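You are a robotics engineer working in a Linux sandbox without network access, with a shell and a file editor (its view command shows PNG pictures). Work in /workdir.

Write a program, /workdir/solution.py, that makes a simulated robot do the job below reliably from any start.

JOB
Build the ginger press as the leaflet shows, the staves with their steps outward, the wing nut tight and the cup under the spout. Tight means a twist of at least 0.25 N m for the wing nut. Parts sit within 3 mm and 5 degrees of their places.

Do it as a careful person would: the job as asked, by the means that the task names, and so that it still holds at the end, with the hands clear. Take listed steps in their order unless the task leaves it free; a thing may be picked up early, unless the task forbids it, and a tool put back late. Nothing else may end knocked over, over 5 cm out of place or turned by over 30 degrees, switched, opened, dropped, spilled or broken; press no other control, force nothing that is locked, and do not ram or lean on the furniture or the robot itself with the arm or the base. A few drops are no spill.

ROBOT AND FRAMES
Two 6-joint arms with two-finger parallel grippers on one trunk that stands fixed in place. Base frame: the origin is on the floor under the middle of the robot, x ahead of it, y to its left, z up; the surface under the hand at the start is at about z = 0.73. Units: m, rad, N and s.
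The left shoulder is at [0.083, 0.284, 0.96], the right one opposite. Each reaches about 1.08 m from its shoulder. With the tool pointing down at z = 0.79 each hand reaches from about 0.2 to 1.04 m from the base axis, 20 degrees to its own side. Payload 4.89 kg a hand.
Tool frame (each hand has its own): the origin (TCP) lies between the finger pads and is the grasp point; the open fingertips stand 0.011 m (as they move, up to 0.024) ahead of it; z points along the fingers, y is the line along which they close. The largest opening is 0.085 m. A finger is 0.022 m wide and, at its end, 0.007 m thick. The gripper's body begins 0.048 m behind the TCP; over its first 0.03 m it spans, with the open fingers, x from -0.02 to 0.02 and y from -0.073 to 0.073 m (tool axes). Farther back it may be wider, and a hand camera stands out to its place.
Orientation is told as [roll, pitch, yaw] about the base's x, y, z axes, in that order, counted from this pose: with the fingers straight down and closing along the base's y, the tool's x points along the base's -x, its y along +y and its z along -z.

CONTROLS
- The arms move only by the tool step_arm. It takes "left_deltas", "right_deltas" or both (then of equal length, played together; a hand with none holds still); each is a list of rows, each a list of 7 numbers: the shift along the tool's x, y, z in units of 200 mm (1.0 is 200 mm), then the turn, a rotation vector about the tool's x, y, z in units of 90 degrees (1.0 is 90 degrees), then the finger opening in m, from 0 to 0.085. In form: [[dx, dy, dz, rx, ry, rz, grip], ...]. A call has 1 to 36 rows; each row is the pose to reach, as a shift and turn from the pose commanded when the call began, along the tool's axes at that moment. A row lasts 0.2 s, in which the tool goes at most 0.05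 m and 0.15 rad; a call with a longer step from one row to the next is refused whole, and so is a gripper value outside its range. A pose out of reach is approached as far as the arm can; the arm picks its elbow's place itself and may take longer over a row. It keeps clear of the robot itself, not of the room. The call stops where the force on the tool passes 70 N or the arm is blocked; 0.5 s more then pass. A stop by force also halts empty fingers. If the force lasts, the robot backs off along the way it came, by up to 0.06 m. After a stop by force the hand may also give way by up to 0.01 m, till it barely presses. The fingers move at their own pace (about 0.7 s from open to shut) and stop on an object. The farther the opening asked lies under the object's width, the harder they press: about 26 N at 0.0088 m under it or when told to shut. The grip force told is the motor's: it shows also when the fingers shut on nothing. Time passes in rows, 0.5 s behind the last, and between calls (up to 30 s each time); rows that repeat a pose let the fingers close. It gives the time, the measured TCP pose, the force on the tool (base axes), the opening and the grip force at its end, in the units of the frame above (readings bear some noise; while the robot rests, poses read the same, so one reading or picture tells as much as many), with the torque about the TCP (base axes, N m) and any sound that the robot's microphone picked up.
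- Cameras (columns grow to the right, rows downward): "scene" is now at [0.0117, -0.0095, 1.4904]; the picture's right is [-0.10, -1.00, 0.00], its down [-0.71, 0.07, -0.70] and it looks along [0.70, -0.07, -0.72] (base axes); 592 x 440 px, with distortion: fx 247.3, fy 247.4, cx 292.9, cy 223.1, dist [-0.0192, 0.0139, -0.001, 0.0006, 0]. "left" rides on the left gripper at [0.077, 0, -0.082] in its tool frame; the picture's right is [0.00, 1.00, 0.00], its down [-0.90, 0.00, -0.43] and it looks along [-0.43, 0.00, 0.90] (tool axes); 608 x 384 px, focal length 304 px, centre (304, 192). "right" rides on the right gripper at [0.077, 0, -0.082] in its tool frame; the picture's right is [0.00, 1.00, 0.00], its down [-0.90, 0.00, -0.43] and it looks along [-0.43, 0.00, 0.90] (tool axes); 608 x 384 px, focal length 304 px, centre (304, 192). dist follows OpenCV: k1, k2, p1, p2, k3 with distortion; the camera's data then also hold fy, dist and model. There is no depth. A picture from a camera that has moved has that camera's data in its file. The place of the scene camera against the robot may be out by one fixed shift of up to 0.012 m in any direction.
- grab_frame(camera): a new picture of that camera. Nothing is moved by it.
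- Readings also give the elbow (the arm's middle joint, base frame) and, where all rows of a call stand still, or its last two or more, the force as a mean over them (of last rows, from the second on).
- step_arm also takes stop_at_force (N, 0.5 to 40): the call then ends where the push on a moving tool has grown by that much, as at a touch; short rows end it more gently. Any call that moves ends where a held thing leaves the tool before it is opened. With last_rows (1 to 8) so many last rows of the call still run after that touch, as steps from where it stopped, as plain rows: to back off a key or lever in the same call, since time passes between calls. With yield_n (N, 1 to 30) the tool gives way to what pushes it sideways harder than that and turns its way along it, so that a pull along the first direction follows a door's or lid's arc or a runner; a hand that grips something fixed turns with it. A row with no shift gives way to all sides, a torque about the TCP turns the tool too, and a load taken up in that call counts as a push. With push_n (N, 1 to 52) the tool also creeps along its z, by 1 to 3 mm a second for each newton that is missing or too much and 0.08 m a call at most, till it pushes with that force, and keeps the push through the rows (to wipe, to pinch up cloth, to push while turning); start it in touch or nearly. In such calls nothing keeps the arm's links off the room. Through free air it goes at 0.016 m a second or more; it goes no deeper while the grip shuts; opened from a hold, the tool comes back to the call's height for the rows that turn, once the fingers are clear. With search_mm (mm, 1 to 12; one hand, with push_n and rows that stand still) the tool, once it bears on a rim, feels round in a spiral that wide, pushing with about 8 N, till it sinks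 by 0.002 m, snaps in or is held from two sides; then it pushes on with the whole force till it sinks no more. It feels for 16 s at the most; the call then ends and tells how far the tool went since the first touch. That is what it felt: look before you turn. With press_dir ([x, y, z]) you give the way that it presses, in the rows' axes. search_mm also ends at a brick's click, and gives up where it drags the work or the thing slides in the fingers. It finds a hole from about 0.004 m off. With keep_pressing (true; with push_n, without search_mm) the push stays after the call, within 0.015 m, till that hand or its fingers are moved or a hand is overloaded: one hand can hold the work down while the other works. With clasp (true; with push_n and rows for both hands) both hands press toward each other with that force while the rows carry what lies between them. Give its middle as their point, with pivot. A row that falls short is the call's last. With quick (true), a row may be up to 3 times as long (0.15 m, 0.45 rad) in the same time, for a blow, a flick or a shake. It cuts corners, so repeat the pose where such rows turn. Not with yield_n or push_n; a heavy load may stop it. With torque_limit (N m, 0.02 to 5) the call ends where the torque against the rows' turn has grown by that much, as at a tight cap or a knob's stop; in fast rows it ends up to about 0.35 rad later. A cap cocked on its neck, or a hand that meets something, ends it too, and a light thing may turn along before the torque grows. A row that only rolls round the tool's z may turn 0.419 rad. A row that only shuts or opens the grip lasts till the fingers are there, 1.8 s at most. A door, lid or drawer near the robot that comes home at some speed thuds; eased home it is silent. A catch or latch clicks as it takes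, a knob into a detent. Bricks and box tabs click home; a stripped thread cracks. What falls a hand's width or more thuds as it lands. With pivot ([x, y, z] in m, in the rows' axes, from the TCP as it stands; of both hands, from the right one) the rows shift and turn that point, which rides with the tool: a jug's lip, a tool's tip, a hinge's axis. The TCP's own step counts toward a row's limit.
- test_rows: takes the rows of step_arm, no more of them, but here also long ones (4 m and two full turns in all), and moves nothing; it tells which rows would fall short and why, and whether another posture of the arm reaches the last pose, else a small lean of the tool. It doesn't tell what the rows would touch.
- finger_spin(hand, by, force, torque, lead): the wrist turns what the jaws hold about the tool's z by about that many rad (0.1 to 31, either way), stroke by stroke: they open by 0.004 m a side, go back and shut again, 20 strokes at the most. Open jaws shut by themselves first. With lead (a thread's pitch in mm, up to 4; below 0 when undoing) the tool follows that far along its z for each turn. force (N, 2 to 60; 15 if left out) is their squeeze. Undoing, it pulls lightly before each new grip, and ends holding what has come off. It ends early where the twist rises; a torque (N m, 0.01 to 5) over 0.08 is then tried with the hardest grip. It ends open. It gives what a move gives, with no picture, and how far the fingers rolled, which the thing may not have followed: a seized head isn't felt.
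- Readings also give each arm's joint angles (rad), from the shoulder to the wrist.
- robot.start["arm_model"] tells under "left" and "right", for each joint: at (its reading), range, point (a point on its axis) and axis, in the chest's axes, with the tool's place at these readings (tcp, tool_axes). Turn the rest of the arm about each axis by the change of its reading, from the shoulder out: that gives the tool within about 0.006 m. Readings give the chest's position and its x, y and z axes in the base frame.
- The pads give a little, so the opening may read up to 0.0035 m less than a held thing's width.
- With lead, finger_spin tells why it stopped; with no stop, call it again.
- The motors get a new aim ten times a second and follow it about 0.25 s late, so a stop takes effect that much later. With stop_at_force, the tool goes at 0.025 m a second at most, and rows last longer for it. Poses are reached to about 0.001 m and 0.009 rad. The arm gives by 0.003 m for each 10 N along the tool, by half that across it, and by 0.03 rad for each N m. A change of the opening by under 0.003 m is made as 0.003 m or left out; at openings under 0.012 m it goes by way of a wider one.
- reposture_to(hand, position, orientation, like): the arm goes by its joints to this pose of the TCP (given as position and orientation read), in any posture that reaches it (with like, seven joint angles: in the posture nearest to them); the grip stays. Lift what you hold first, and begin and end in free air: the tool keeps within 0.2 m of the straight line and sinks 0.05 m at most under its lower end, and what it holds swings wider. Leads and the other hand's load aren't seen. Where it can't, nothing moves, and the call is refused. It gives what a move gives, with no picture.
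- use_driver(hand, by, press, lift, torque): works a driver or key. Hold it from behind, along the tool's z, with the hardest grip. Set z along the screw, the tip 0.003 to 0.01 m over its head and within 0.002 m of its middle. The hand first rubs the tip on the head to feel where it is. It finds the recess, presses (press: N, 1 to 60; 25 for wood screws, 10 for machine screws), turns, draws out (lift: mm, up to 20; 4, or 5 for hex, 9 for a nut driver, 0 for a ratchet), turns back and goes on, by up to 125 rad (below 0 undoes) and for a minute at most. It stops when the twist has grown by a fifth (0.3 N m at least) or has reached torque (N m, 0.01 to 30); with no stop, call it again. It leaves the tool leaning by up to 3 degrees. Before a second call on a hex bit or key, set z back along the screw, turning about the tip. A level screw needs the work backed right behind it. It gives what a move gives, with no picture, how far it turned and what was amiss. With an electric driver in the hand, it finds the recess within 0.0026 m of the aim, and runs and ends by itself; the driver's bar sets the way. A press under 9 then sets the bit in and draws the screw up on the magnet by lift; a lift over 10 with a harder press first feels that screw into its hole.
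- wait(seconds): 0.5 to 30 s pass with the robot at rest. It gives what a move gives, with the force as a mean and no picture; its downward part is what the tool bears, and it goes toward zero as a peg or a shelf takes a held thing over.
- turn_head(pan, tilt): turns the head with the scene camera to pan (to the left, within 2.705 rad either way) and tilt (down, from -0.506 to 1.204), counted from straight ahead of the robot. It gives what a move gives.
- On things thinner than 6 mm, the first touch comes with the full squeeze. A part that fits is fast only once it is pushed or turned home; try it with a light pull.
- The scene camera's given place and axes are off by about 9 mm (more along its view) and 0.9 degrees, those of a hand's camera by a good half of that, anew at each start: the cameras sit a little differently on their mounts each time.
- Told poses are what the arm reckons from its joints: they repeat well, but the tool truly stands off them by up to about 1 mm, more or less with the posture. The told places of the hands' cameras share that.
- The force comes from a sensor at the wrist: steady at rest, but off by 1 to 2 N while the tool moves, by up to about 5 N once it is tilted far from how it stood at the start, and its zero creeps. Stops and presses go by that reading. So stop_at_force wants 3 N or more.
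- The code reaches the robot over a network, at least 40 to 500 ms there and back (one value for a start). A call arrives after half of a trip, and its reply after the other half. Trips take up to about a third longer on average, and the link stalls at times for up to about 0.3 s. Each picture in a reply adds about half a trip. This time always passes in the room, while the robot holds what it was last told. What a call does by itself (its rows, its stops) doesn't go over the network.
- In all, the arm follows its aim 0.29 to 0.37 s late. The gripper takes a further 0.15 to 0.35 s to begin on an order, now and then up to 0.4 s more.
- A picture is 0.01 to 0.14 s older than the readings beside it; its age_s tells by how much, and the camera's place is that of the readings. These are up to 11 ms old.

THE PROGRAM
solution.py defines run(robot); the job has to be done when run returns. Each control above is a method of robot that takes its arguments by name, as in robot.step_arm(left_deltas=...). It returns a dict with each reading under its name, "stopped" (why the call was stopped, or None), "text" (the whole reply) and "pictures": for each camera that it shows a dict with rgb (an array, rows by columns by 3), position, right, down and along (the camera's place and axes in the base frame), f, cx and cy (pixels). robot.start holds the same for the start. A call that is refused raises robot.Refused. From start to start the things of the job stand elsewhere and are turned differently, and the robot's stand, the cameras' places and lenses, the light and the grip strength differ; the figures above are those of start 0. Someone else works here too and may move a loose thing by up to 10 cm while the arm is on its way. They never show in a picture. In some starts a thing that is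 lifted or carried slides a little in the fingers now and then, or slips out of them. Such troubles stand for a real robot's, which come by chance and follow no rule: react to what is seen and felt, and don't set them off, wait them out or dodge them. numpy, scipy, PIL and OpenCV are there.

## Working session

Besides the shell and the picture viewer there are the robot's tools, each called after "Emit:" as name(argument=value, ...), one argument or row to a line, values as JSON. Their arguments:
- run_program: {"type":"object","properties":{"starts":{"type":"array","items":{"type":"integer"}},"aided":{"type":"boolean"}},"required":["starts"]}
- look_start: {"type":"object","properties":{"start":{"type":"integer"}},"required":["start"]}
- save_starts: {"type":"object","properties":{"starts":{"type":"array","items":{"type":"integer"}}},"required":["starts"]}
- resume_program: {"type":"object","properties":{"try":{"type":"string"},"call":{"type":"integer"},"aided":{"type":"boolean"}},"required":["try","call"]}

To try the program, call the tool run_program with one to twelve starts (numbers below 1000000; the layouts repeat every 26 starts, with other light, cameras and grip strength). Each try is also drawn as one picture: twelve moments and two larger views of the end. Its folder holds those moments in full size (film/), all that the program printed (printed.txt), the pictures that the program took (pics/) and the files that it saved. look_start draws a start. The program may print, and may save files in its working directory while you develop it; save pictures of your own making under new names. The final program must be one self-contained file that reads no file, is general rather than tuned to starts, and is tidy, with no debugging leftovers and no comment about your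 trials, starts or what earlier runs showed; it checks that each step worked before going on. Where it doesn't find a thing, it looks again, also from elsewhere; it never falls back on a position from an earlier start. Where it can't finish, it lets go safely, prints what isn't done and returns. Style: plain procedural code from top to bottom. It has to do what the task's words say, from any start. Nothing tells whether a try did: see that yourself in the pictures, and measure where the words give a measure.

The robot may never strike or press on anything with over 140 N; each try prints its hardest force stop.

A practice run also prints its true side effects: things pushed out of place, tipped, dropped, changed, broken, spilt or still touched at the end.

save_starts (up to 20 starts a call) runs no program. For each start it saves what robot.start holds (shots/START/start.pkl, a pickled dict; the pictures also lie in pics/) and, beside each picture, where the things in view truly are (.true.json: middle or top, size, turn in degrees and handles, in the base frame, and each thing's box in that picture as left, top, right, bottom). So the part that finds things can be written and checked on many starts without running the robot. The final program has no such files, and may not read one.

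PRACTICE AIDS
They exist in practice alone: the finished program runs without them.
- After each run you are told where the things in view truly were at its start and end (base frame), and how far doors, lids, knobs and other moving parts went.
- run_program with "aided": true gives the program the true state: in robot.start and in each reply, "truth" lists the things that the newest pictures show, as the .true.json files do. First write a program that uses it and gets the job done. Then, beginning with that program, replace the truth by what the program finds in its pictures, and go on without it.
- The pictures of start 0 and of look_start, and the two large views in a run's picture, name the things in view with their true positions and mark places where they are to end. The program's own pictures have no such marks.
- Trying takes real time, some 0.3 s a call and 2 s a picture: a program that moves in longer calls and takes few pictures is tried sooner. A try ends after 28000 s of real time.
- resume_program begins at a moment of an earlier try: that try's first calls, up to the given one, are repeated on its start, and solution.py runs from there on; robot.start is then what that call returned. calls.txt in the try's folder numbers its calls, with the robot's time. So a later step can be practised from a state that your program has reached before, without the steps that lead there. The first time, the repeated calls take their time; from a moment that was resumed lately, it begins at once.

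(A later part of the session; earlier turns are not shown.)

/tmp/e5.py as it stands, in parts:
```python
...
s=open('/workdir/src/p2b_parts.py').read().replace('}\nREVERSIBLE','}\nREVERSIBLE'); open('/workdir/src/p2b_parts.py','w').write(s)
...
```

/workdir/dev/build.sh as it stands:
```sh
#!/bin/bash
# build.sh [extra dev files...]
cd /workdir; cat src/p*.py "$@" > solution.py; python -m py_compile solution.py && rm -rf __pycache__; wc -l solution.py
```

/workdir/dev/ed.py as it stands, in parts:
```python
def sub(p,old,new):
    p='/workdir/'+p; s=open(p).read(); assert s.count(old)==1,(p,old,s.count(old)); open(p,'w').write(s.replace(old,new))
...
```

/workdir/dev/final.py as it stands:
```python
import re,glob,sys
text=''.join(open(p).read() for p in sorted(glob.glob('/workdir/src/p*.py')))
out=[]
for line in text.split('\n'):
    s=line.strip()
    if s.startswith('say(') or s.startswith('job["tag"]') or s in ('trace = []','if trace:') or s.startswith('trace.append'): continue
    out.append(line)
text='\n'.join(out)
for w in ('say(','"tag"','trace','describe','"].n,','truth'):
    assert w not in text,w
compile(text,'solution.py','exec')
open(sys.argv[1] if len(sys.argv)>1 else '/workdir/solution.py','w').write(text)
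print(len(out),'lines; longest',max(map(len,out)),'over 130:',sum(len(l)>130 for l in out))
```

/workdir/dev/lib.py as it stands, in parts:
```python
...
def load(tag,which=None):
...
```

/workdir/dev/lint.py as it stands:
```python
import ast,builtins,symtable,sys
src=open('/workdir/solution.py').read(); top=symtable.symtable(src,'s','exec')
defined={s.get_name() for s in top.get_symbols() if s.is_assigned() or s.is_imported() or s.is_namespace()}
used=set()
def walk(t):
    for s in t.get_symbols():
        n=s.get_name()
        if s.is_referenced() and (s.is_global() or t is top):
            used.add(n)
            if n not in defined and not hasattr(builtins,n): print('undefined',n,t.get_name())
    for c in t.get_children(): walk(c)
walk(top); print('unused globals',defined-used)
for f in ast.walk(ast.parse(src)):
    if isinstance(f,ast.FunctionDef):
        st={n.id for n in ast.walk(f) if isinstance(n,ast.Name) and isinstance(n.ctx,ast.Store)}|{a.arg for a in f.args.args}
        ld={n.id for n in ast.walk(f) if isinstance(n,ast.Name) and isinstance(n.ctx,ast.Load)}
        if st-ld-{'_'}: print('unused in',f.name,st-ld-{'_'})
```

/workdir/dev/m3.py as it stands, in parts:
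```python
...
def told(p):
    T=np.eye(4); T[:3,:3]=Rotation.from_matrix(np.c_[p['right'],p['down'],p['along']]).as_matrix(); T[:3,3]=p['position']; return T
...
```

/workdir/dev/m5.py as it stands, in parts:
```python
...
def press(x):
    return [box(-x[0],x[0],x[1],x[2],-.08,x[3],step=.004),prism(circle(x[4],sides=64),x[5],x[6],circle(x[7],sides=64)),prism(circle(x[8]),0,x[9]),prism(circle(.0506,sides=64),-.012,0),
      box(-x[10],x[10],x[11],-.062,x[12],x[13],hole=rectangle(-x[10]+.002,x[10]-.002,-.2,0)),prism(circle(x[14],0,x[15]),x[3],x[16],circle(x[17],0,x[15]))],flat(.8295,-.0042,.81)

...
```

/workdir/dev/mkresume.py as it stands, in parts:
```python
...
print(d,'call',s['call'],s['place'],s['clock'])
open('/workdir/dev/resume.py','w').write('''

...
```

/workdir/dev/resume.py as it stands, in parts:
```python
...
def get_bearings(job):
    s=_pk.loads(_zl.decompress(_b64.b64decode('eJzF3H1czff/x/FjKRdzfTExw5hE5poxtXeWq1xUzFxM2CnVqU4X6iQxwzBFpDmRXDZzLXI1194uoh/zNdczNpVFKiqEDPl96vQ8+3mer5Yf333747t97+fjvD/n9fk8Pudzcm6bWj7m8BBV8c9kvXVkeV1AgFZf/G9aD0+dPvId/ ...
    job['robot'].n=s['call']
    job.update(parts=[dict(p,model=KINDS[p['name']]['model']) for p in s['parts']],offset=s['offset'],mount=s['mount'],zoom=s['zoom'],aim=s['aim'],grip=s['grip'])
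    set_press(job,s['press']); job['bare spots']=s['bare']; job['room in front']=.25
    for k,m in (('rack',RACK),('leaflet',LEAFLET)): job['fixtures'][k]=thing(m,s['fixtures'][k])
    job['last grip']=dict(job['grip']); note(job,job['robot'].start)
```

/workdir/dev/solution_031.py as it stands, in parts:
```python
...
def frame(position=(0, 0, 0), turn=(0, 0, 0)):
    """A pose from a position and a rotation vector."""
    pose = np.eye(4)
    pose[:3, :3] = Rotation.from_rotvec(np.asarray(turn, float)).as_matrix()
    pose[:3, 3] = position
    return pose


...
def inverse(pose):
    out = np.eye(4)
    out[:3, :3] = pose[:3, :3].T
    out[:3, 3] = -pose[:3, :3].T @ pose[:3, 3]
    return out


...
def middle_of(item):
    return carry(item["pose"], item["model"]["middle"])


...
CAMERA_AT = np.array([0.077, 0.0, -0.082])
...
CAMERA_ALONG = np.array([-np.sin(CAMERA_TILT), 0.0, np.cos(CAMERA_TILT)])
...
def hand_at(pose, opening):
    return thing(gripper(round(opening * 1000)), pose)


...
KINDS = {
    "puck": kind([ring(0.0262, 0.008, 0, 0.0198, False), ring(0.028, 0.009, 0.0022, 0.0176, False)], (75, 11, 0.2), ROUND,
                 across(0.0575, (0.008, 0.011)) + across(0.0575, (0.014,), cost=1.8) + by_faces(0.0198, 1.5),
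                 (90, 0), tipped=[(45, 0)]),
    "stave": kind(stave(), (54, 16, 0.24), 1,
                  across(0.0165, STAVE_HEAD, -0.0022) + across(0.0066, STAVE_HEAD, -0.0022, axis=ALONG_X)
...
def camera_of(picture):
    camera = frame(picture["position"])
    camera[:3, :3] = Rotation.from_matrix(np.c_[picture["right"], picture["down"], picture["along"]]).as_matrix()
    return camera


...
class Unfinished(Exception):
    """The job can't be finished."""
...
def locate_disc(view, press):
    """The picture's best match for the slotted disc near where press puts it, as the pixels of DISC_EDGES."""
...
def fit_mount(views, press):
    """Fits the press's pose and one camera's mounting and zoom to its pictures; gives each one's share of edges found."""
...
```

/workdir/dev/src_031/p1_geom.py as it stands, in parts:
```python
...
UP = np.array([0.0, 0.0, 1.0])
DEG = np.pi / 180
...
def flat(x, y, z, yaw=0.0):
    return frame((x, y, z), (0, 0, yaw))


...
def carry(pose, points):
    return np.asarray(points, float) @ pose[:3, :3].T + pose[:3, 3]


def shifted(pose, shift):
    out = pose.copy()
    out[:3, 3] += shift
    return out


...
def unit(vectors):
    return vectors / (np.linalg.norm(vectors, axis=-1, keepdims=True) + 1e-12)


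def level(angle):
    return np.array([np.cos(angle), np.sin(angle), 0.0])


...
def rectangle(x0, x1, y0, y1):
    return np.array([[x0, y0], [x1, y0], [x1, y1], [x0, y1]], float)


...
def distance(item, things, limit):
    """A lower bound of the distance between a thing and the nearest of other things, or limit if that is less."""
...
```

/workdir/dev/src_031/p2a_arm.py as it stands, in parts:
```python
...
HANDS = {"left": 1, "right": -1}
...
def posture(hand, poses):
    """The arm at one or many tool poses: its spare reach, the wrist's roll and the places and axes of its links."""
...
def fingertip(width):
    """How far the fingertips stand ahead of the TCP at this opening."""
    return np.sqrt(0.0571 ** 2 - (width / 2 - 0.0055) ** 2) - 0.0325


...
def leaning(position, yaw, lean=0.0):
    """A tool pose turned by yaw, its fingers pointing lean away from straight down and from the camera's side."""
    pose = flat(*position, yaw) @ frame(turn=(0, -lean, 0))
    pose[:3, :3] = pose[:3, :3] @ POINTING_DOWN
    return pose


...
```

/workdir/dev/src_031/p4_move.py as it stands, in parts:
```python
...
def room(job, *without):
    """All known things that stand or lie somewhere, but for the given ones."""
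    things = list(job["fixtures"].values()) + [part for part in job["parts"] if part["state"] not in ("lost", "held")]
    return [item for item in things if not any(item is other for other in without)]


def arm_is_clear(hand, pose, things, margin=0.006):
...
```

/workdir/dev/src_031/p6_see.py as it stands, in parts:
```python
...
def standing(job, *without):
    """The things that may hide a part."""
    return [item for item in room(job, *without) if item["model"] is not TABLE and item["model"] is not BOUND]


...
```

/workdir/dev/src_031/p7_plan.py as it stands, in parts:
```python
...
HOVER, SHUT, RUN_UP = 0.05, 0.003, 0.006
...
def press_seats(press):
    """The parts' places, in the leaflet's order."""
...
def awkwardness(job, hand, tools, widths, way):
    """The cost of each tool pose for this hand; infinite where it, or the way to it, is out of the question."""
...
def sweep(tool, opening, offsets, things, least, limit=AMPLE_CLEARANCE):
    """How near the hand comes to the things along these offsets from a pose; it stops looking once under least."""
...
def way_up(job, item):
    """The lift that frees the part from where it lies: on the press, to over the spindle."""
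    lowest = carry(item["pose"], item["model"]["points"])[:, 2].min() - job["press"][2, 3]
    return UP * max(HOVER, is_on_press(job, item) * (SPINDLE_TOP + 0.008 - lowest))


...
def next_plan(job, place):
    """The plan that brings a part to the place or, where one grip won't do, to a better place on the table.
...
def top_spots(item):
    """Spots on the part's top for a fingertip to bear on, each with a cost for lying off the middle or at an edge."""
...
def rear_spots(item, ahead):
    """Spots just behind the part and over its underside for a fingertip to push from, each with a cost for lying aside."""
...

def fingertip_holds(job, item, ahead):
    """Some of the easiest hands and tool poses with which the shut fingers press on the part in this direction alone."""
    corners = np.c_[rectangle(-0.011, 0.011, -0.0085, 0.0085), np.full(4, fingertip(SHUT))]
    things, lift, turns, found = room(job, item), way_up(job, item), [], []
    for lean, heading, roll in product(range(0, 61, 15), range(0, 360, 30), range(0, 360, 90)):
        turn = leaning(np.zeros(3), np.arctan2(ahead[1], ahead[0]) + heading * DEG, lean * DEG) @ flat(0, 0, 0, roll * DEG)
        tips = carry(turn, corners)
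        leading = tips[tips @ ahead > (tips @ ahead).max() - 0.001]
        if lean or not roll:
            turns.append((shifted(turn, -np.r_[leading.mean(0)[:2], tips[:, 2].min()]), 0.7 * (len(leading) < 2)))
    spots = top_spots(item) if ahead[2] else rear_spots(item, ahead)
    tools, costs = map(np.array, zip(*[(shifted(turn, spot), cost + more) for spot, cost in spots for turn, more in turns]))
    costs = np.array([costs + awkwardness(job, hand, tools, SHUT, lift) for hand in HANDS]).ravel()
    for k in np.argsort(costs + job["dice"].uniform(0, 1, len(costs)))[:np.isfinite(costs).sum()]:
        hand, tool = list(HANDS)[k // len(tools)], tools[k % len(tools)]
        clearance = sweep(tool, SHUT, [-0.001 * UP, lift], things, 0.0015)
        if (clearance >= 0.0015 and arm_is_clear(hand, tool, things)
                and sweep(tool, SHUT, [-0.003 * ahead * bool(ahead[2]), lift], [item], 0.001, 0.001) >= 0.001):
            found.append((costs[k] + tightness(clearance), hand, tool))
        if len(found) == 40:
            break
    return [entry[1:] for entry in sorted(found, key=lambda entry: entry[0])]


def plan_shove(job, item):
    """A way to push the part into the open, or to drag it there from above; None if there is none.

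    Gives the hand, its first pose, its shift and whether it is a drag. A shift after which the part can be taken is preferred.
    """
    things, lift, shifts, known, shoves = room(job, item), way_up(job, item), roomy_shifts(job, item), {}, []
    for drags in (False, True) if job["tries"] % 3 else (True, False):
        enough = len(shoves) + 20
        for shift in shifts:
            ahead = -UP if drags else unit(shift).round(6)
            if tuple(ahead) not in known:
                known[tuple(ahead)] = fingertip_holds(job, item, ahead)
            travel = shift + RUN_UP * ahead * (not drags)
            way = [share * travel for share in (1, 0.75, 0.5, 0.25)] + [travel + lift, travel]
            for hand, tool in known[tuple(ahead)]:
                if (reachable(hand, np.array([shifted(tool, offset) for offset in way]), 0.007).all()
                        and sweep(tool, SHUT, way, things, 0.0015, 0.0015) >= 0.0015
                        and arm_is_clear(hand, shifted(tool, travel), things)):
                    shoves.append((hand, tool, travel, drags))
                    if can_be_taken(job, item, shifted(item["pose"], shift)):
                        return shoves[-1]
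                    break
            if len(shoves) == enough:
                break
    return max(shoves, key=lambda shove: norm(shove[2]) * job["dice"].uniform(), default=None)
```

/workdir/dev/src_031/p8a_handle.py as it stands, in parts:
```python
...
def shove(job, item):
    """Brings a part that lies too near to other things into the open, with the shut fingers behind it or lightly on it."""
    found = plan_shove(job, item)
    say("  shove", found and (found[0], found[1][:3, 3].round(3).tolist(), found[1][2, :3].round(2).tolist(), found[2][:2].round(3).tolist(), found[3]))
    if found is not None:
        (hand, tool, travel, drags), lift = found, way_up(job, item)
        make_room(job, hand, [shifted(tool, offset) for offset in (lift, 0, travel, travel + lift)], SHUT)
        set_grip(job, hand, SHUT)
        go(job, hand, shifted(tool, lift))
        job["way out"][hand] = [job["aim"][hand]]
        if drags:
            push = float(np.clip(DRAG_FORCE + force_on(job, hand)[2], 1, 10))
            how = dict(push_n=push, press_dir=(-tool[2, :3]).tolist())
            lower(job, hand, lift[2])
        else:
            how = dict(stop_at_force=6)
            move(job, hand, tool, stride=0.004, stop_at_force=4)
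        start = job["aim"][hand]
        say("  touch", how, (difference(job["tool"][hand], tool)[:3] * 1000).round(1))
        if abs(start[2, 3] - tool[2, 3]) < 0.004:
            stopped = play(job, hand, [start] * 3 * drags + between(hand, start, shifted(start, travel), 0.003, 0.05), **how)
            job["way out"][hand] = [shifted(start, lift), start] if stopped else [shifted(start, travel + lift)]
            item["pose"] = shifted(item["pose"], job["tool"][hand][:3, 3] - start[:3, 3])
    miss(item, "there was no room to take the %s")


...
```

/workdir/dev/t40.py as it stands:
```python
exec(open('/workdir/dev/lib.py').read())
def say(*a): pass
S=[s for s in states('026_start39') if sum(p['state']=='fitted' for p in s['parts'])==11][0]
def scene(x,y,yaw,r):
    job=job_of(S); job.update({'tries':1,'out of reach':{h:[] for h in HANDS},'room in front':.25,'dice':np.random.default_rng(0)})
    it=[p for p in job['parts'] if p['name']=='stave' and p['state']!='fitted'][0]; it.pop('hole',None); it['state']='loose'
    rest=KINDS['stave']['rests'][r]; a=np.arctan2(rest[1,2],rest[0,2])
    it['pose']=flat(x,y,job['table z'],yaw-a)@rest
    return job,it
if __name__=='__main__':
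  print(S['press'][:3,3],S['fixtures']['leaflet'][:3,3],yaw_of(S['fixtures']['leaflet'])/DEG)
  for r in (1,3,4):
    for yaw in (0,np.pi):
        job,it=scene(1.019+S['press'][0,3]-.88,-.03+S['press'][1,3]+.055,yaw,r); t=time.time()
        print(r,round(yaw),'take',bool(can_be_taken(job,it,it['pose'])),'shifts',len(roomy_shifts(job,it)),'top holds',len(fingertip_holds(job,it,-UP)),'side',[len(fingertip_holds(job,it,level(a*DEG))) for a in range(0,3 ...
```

```bash
cd /workdir; nproc; cat > dev/t41.py <<'EOF'
__name__='x'; exec(open('/workdir/dev/t40.py').read())
job,it=scene(1.019,-.03,0,3); rng=np.random.default_rng(0)
corners = np.c_[rectangle(-0.011, 0.011, -0.0085, 0.0085), np.full(4, fingertip(SHUT))]
things,lift=room(job,it),way_up(job,it)
for name,ahead in [('top',-UP)]+[(a,level(a*DEG)) for a in (90,120,240,270,300)]:
    spots=top_spots(it) if ahead[2] else rear_spots(it,ahead)
    tools=[]
    for k in range(6000):
        turn=leaning(np.zeros(3),rng.uniform(-70,70)*DEG,rng.uniform(20,71)*DEG)@flat(0,0,0,rng.uniform(0,6.28))
        tips=carry(turn,corners); lead=tips[tips@ahead>(tips@ahead).max()-.001]
        tools.append(shifted(turn,-np.r_[lead.mean(0)[:2],tips[:,2].min()]+spots[rng.integers(len(spots))][0]))
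    tools=np.array(tools)
    for h in HANDS:
        ok=np.flatnonzero(np.isfinite(awkwardness(job,h,tools,SHUT,lift))); good=[]
        for k in ok[:500]:
            if sweep(tools[k],SHUT,[-.001*UP,lift],things,.0015)>=.0015 and arm_is_clear(h,tools[k],things): good.append(k)
        g=tools[good]
        print(name,h,len(ok),len(good),len(good) and ('lean',np.percentile(np.arccos(-g[:,2,2])/DEG,[0,50,100]).round().tolist(),'head',np.percentile(np.arctan2(g[:,1,2],g[:,0,2])/DEG,[0,50,100]).round().tolist(),'spare',(posture(h,g)['spare'].max()*1e3).round()))
EOF
OMP_NUM_THREADS=1 python3 dev/t41.py
```

```text
2
top left 580 6 ('lean', [40.0, 49.0, 59.0], 'head', [-68.0, -55.0, -44.0], 'spare', np.float64(26.0))
top right 1363 0 0
90 left 518 0 0
90 right 1769 4 ('lean', [35.0, 38.0, 45.0], 'head', [53.0, 63.0, 66.0], 'spare', np.float64(21.0))
120 left 242 0 0
120 right 1433 11 ('lean', [36.0, 43.0, 57.0], 'head', [45.0, 49.0, 69.0], 'spare', np.float64(26.0))
240 left 707 91 ('lean', [31.0, 43.0, 54.0], 'head', [-64.0, -46.0, -25.0], 'spare', np.float64(43.0))
240 right 773 0 0
270 left 992 59 ('lean', [29.0, 44.0, 55.0], 'head', [-69.0, -47.0, -29.0], 'spare', np.float64(48.0))
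270 right 1203 0 0
300 left 1569 78 ('lean', [30.0, 43.0, 57.0], 'head', [-69.0, -51.0, -29.0], 'spare', np.float64(61.0))
300 right 1530 0 0
```

```bash
cd /workdir; cat > /tmp/e11.py <<'EOF'
exec(open('dev/ed.py').read())
p='src/p7_plan.py'
sub(p,'''def fingertip_holds(job, item, ahead):
    """Some of the easiest hands and tool poses with which the shut fingers press on the part in this direction alone."""
''','''def fingertip_holds(job, item, ahead, extra):
    """Some of the easiest hands and tool poses with which the shut fingers press on the part in this direction alone.

    Beside a coarse grid of the tool's turns, so many extra ones are drawn by chance.
    """
''')
sub(p,'''    for lean, heading, roll in product(range(0, 61, 15), range(0, 360, 30), range(0, 360, 90)):
''','''    grid = list(product(range(0, 61, 15), range(0, 360, 30), range(0, 360, 90)))
    for lean, heading, roll in grid + list(job["dice"].uniform((15, 0, 0), (65, 360, 360), (extra, 3))):
''')
sub(p,'def plan_shove(job, item):','def plan_shove(job, item, extra=0):')
sub(p,'fingertip_holds(job, item, ahead)\n','fingertip_holds(job, item, ahead, extra)\n')
sub('src/p8a_handle.py','found = plan_shove(job, item)\n','found = plan_shove(job, item) or plan_shove(job, item, extra=1500)\n')
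EOF
python3 /tmp/e11.py; cat > dev/t42.py <<'EOF'
__name__='x'; exec(open('/workdir/dev/t40.py').read())
for x,y,yaw,r in eval(sys.argv[1]):
    job,it=scene(x,y,yaw*DEG,r); log=[]; t=time.time(); place=press_seats(job['press'])[11]
    if distance(it,standing(job,it),.1)<0: print(x,y,yaw,'inside'); continue
    for k in range(8):
        job['tries']=k+2
        if next_plan(job,place): log.append('TAKE'); break
        f=plan_shove(job,it); tag='c'
        if not f: f=plan_shove(job,it,1500); tag='F'
        if not f: log.append('-'); 
        if log[-3:]==['-']*3: break
        if not f: continue
        h,tool,travel,drags=f; sh=travel-RUN_UP*unit(travel)*(not drags); it['pose']=shifted(it['pose'],sh)
        log.append('%s%s%s(%d,%d)'%(tag,h[0],'d'*drags,sh[0]*1e3,sh[1]*1e3))
    print(x,y,yaw,r,*log,round(time.time()-t),'s',flush=True)
EOF
export OMP_NUM_THREADS=1; (timeout 550 python3 dev/t42.py "[(1.019,-.03,0,3),(1.0,-.055,0,1)]" > /tmp/a.txt 2>&1 &  timeout 550 python3 dev/t42.py "[(1.019,-.03,180,1),(.985,-.055,90,3),(1.03,-.055,80,3)]" > /tmp/b.txt 2>&1; wait); cat /tmp/a.txt /tmp/b.txt
```

```text
Traceback (most recent call last):
  File "/workdir/dev/t42.py", line 7, in <module>
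    if next_plan(job,place): log.append('TAKE'); break
       ~~~~~~~~~^^^^^^^^^^^
  File "<string>", line 1834, in next_plan
  File "<string>", line 1814, in set_down
  File "<string>", line 1802, in table_seats
  File "<string>", line 1782, in handy_spots
KeyError: 'bare spots'
Traceback (most recent call last):
  File "/workdir/dev/t42.py", line 7, in <module>
    if next_plan(job,place): log.append('TAKE'); break
       ~~~~~~~~~^^^^^^^^^^^
  File "<string>", line 1834, in next_plan
  File "<string>", line 1814, in set_down
  File "<string>", line 1802, in table_seats
  File "<string>", line 1782, in handy_spots
KeyError: 'bare spots'
```

```bash
cd /workdir; sed -i "s/job.update({'tries':1,/job.update({'bare spots':S['bare'],'tries':1,/" dev/t40.py; export OMP_NUM_THREADS=1; (timeout 550 python3 dev/t42.py "[(1.019,-.03,0,3),(1.0,-.055,0,1)]" > /tmp/a.txt 2>&1 &  timeout 550 python3 dev/t42.py "[(1.019,-.03,180,1),(.985,-.055,90,3),(1.03,-.055,80,3)]" > /tmp/b.txt 2>&1; wait); cat /tmp/a.txt /tmp/b.txt
```

```text
1.019 -0.03 0 3 Frd(16,-62) crd(-22,-38) cr(-24,6) TAKE 103 s
1.0 -0.055 0 1 crd(23,-86) TAKE 26 s
1.019 -0.03 180 1 Fld(-44,77) TAKE 87 s
0.985 -0.055 90 3 cr(22,38) cl(0,-45) crd(31,-31) crd(-45,0) cr(32,56) crd(0,-65) crd(-11,43) crd(11,-43) 117 s
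1.03 -0.055 80 3 crd(-32,-56) TAKE 12 s
```

```bash
cd /workdir; cat > dev/t43.py <<'EOF'
__name__='x'; exec(open('/workdir/dev/t40.py').read())
import base64,zlib
d='/workdir/runs/031_start2613/pics/'
ps=sorted((p for p in glob.glob(d+'*.png') if not os.path.basename(p).startswith('000')),key=lambda p:int(os.path.basename(p).split('_')[0]))[:24]
print([os.path.basename(p)[:-4] for p in ps])
res={}; press0=S['press']
for h in HANDS:
    views=[]; press=press0
    for p in [p for p in ps if h in p][:8]:
        j=json.load(open(p[:-3]+'json')); rgb=cv2.imread(p)[...,::-1].astype(np.float32); told=camera_of(j)
        cam=frame(CAMERA_AT); cam[:3,:3]=np.c_[(0,1,0),np.cross(CAMERA_ALONG,(0,1,0)),CAMERA_ALONG]
        v=dict(hand=h,told=told,camera=told,rgb=rgb,told_f=j['f'],f=j['f'],centre=np.array([j['cx'],j['cy']])-.5,light=(rgb/np.percentile(rgb,70))**2.2,hands=[hand_at(told@inverse(cam),.085)])
        views.append(dict(v,disc=locate_disc(v,press))); press,mount,zoom,found=fit_mount(views,press0)
        if (found>.5).sum()>=5: break
    print(h,found.round(2),press[:3,3].round(4),zoom); res[h]=(press,mount,zoom)
    if h=='left': press0=press
job,it=scene(1.019,-.03,0,3); move_=press0@inverse(S['press'])
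parts=[]
for p in job['parts']:
    p={k:x for k,x in p.items() if k!='model'}
    if p['state']=='fitted': p['pose']=move_@p['pose']; p['goal']=p['pose']
    parts.append(p)
[p for p in parts if p['name']=='stave' and p['state']!='fitted'][0]['state']='lost'
s=dict(call=330,parts=parts,offset={'left':np.zeros(3),'right':press0[:3,3]-res['right'][0][:3,3]},mount={h:res[h][1] for h in HANDS},zoom={h:res[h][2] for h in HANDS},aim={},grip=dict.fromkeys(HANDS,.085),press=press0,bare=S['bare'],fixtures=S['fixtures'])
print([(p['name'],middle_of(dict(p,model=KINDS[p['name']]['model'])).round(3).tolist()) for p in parts if p['state']=='loose'])
old=open('/workdir/dev/resume.py').read(); a=old.index("b64decode('")+11; b=old.index("'",a)
open('/workdir/dev/resume.py','w').write(old[:a]+base64.b64encode(zlib.compress(pickle.dumps(s))).decode()+old[b:])
EOF
OMP_NUM_THREADS=1 python3 dev/t43.py; cat > dev/stop.py <<'EOF'

_fill=fill
def fill(job,place):
    if place['name']=='wide hoop': raise Unfinished('test over')
    job['tag']='t'; _fill(job,place)
EOF
dev/build.sh dev/dbg.py dev/resume.py dev/stop.py
```

```text
['002_left', '005_left', '007_left', '014_left', '016_left', '019_left', '021_left', '024_left', '026_left', '029_left', '031_left', '034_right', '036_right', '041_right', '045_right', '048_right', '051_right', '053_right', '056_right', '058_right', '060_right', '063_right', '066_right', '076_left']
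left [0.9  0.32 0.91 0.48 0.89 0.9  0.89] [ 0.88   -0.0558  0.81  ] 0.9966202097568616
right [0.91 0.4  0.91 0.48 0.93 0.92 0.92] [ 0.8806 -0.0553  0.8088] 0.9996279463557192
[('wide hoop', [0.969, 0.14, 0.737]), ('narrow hoop', [1.025, 0.325, 0.737]), ('plate', [1.007, -0.211, 0.744]), ('block', [0.757, -0.361, 0.738]), ('washer', [0.7, -0.359, 0.735]), ('wing nut', [0.86, -0.513, 0.742]), ('cup', [0.925, -0.325, 0.752])]
2604 solution.py
```

Emit:
resume_program(
  try="031_start2613",
  call=330,
  aided=false,
)

```text
start 2613: the program ran to its end; ended at 1527 s after 151 calls; force stops 0; side effects: none; picture: runs/032_start2613/film.png
truly, at the start (base frame, m): stave middle [0.789, 0.254, 0.774], turned -28.0 degrees; stave middle [0.769, 0.217, 0.774], turned -28.0 degrees; stave middle [0.75, 0.18, 0.774], turned -28.0 degrees; stave middle [0.73, 0.143, 0.774], turned -28.0 degrees; stave middle [0.71, 0.106, 0.774], turned -28.0 degrees; stave middle [0.838, 0.228, 0.774], turned -28.0 degrees; stave middle [0.818, 0.191, 0.774], turned -28.0 degrees; stave middle [0.798, 0.154, 0.774], turned -28.0 degrees; stave middle [0.778, 0.117, 0.774], turned -28.0 degrees; stave middle [0.758, 0.08, 0.774], turned -28.0 degrees; wide hoop middle [0.97, 0.141, 0.737], turned 8.0 degrees; narrow hoop middle [1.026, 0.325, 0.737], turned -176.0 degrees; puck of grated ginger middle [0.713, -0.121, 0.74], turned -55.0 degrees; puck of grated ginger middle [0.833, -0.292, 0.74], turned -1.0 degrees; pressing plate middle [1.008, -0.21, 0.744], turned 142.0 degrees; pressing block middle [0.758, -0.36, 0.738], turned -70.0 degrees
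truly, at the end (base frame, m): stave middle [0.849, -0.033, 0.835], turned 144.0 degrees; stave middle [0.849, -0.077, 0.835], turned -144.0 degrees; stave middle [0.868, -0.019, 0.835], turned 108.0 degrees; stave middle [0.869, -0.091, 0.835], turned -108.0 degrees; stave middle [0.911, -0.033, 0.835], turned 35.0 degrees; stave middle [0.892, -0.019, 0.835], turned 72.0 degrees; stave middle [0.891, -0.091, 0.835], turned -72.0 degrees; stave middle [0.842, -0.055, 0.835], turned 180.0 degrees; stave middle [0.918, -0.055, 0.835], turned 0.0 degrees; stave middle [0.91, -0.077, 0.835], turned -36.0 degrees; wide hoop middle [0.969, 0.15, 0.737], turned 8.0 degrees; narrow hoop middle [1.026, 0.325, 0.737], turned -176.0 degrees; puck of grated ginger middle [0.88, -0.055, 0.82], turned -53.0 degrees; puck of grated ginger middle [0.88, -0.055, 0.84], turned 15.0 degrees; pressing plate middle [1.008, -0.21, 0.744], turned 142.0 degrees; pressing block middle [0.758, -0.36, 0.738], turned -70.0 degrees
Trying again: there was no room to take the stave
Trying again: there was no room to take the stave
Trying again: there was no room to take the stave
Trying again: there was no room to take the stave
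Trying again: there was no room to take the stave
Not finished: test over
Not in place: wide hoop, narrow hoop, plate, block, washer, wing nut, cup
The wing nut isn't tight.
```

```bash
cd /workdir; cp dev/solution_031.py solution.py; grep -v "^    v\|anchor\|identify" runs/032_start2613/out.txt | cut -c1-190 | head -60
```

```text
  search_round stave loose 0.85 ([1.0201, -0.0307, 0.7357], [-1.0, -0.0, 0.0], 164)
  shove ('left', [0.984, -0.021, 0.766], [0.01, 0.6, -0.8], [0.0, 0.09], True)
   # 347 step_arm STOP stopped in row 13 (left hand): the force on the tool changed by as much as was asked; the  
  touch {'push_n': 3.95, 'press_dir': [-0.006261631890240122, -0.6042423374579372, 0.7967759971218004]} [-1.5, -1.3, -2.5]
SETBACK there was no room to take the stave
  search_round stave loose 0.83 ([1.0209, -0.0289, 0.7354], [-1.0, 0.0, 0.0], -155)
  shove ('left', [0.984, -0.021, 0.766], [0.02, 0.62, -0.79], [0.0, 0.09], True)
   # 368 step_arm STOP stopped in row 13 (left hand): the force on the tool changed by as much as was asked; the  
  touch {'push_n': 3.97, 'press_dir': [-0.023318649019085994, -0.6178779842772124, 0.7859281373977226]} [-0.5, 0.2, -2.4]
SETBACK there was no room to take the stave
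  search_round stave loose 0.86 ([1.0232, -0.0277, 0.7357], [-1.0, 0.0, 0.0], -169)
  shove ('left', [0.997, -0.025, 0.768], [-0.35, 0.55, -0.76], [0.0, 0.09], True)
   # 395 step_arm STOP stopped in row 11 (left hand): the force on the tool changed by as much as was asked; the  
  touch {'push_n': 3.89, 'press_dir': [0.350889137151762, -0.5533959854744164, 0.7554003552353488]} [0.6, 1.3, -1.7]
SETBACK there was no room to take the stave
  search_round stave loose 0.75 ([1.0259, 0.0614, 0.7349], [-1.0, 0.0, 0.0], -100)
  shove ('left', [0.992, 0.061, 0.767], [-0.5, 0.0, -0.87], [-0.022, -0.013], True)
   # 414 step_arm STOP stopped in row 13 (left hand): the force on the tool changed by as much as was asked; the  
  touch {'push_n': 3.84, 'press_dir': [0.49999999999999994, -0.0, 0.8660254037844387]} [-0.0, -0.9, -2.6]
SETBACK there was no room to take the stave
  search_round stave loose 0.74 ([1.0263, 0.0612, 0.7349], [-1.0, 0.0, 0.0], -95)
  shove ('left', [0.992, 0.061, 0.767], [-0.5, 0.0, -0.87], [-0.022, -0.013], True)
   # 431 step_arm STOP stopped in row 13 (left hand): the force on the tool changed by as much as was asked; the  
  touch {'push_n': 3.93, 'press_dir': [0.49999999999999994, -0.0, 0.8660254037844387]} [-0.1, -0.2, -2.2]
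SETBACK there was no room to take the stave
  search_round stave loose 0.73 ([1.0256, 0.0613, 0.7351], [-1.0, 0.0, 0.0], -101)
stave t=1422 call 442 ('table', [0.727, -0.04, 0.73]) l c=7.63 w=16.5 at [-5, 0, 61] lean 30/60 up1 sp 18/87 roll 20/52 op 34.5 drop 0.0 rel 34.5
  seen stave 0.54 [-1.4, -0.0, 0.1] [0.0, -0.1, 0.1]
  grip 16.5 16.3 42.7 [-0.1, -0.9, 0.2] [-0.6, -0.3, -0.5]
  in hand 1 0.73 0.87 foot [0.4, -0.3, -1.6] w 16.3
   # 454 step_arm STOP stopped in row 10 (left hand): the force on the tool changed by as much as was asked; the  
  lowered 0.7
stave t=1461 call 457 press r c=2.52 w=16.5 at [-2, 0, 75] lean 15/15 up0 sp 210/107 roll 42/-16 op 34.5 drop 10.5 rel 34.5
  seen stave 0.91 [-0.4, -1.4, -0.0] [0.1, 0.0, -1.0]
  grip 16.5 16.3 42.7 [0.5, -0.7, -0.8] [-0.4, 0.4, 1.5]
  in hand 2 0.89 0.89 foot [1.1, -0.6, -0.3] w 16.3
  entry [0.0, 0.0, 0.0] off [-0.1, 0.4, 10.8] False [0.7, -0.5, -0.7]
  seated 2 [0.84, 0.77, 0.64] [-0.0, 0.1, -0.6] [0.2, -0.5, 0.1]
UNFINISHED test over
```

```bash
cd /workdir; python3 dev/final.py; python3 dev/lint.py; diff dev/solution_031.py solution.py; cp solution.py dev/solution_033.py; cp -r src dev/src_033; grep -c "say(\|_pk\|truth\|open(" solution.py
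```

```text
2515 lines; longest 140 over 130: 6
unused globals {'run'}
1890,1891c1890,1894
< def fingertip_holds(job, item, ahead):
<     """Some of the easiest hands and tool poses with which the shut fingers press on the part in this direction alone."""
---
> def fingertip_holds(job, item, ahead, extra):
>     """Some of the easiest hands and tool poses with which the shut fingers press on the part in this direction alone.
> 
>     Beside a coarse grid of the tool's turns, so many extra ones are drawn by chance.
>     """
1894c1897,1898
<     for lean, heading, roll in product(range(0, 61, 15), range(0, 360, 30), range(0, 360, 90)):
---
>     grid = list(product(range(0, 61, 15), range(0, 360, 30), range(0, 360, 90)))
>     for lean, heading, roll in grid + list(job["dice"].uniform((15, 0, 0), (65, 360, 360), (extra, 3))):
1914c1918
< def plan_shove(job, item):
---
> def plan_shove(job, item, extra=0):
1925c1929
<                 known[tuple(ahead)] = fingertip_holds(job, item, ahead)
---
>                 known[tuple(ahead)] = fingertip_holds(job, item, ahead, extra)
2021c2025
<     found = plan_shove(job, item)
---
>     found = plan_shove(job, item) or plan_shove(job, item, extra=1500)
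0
```

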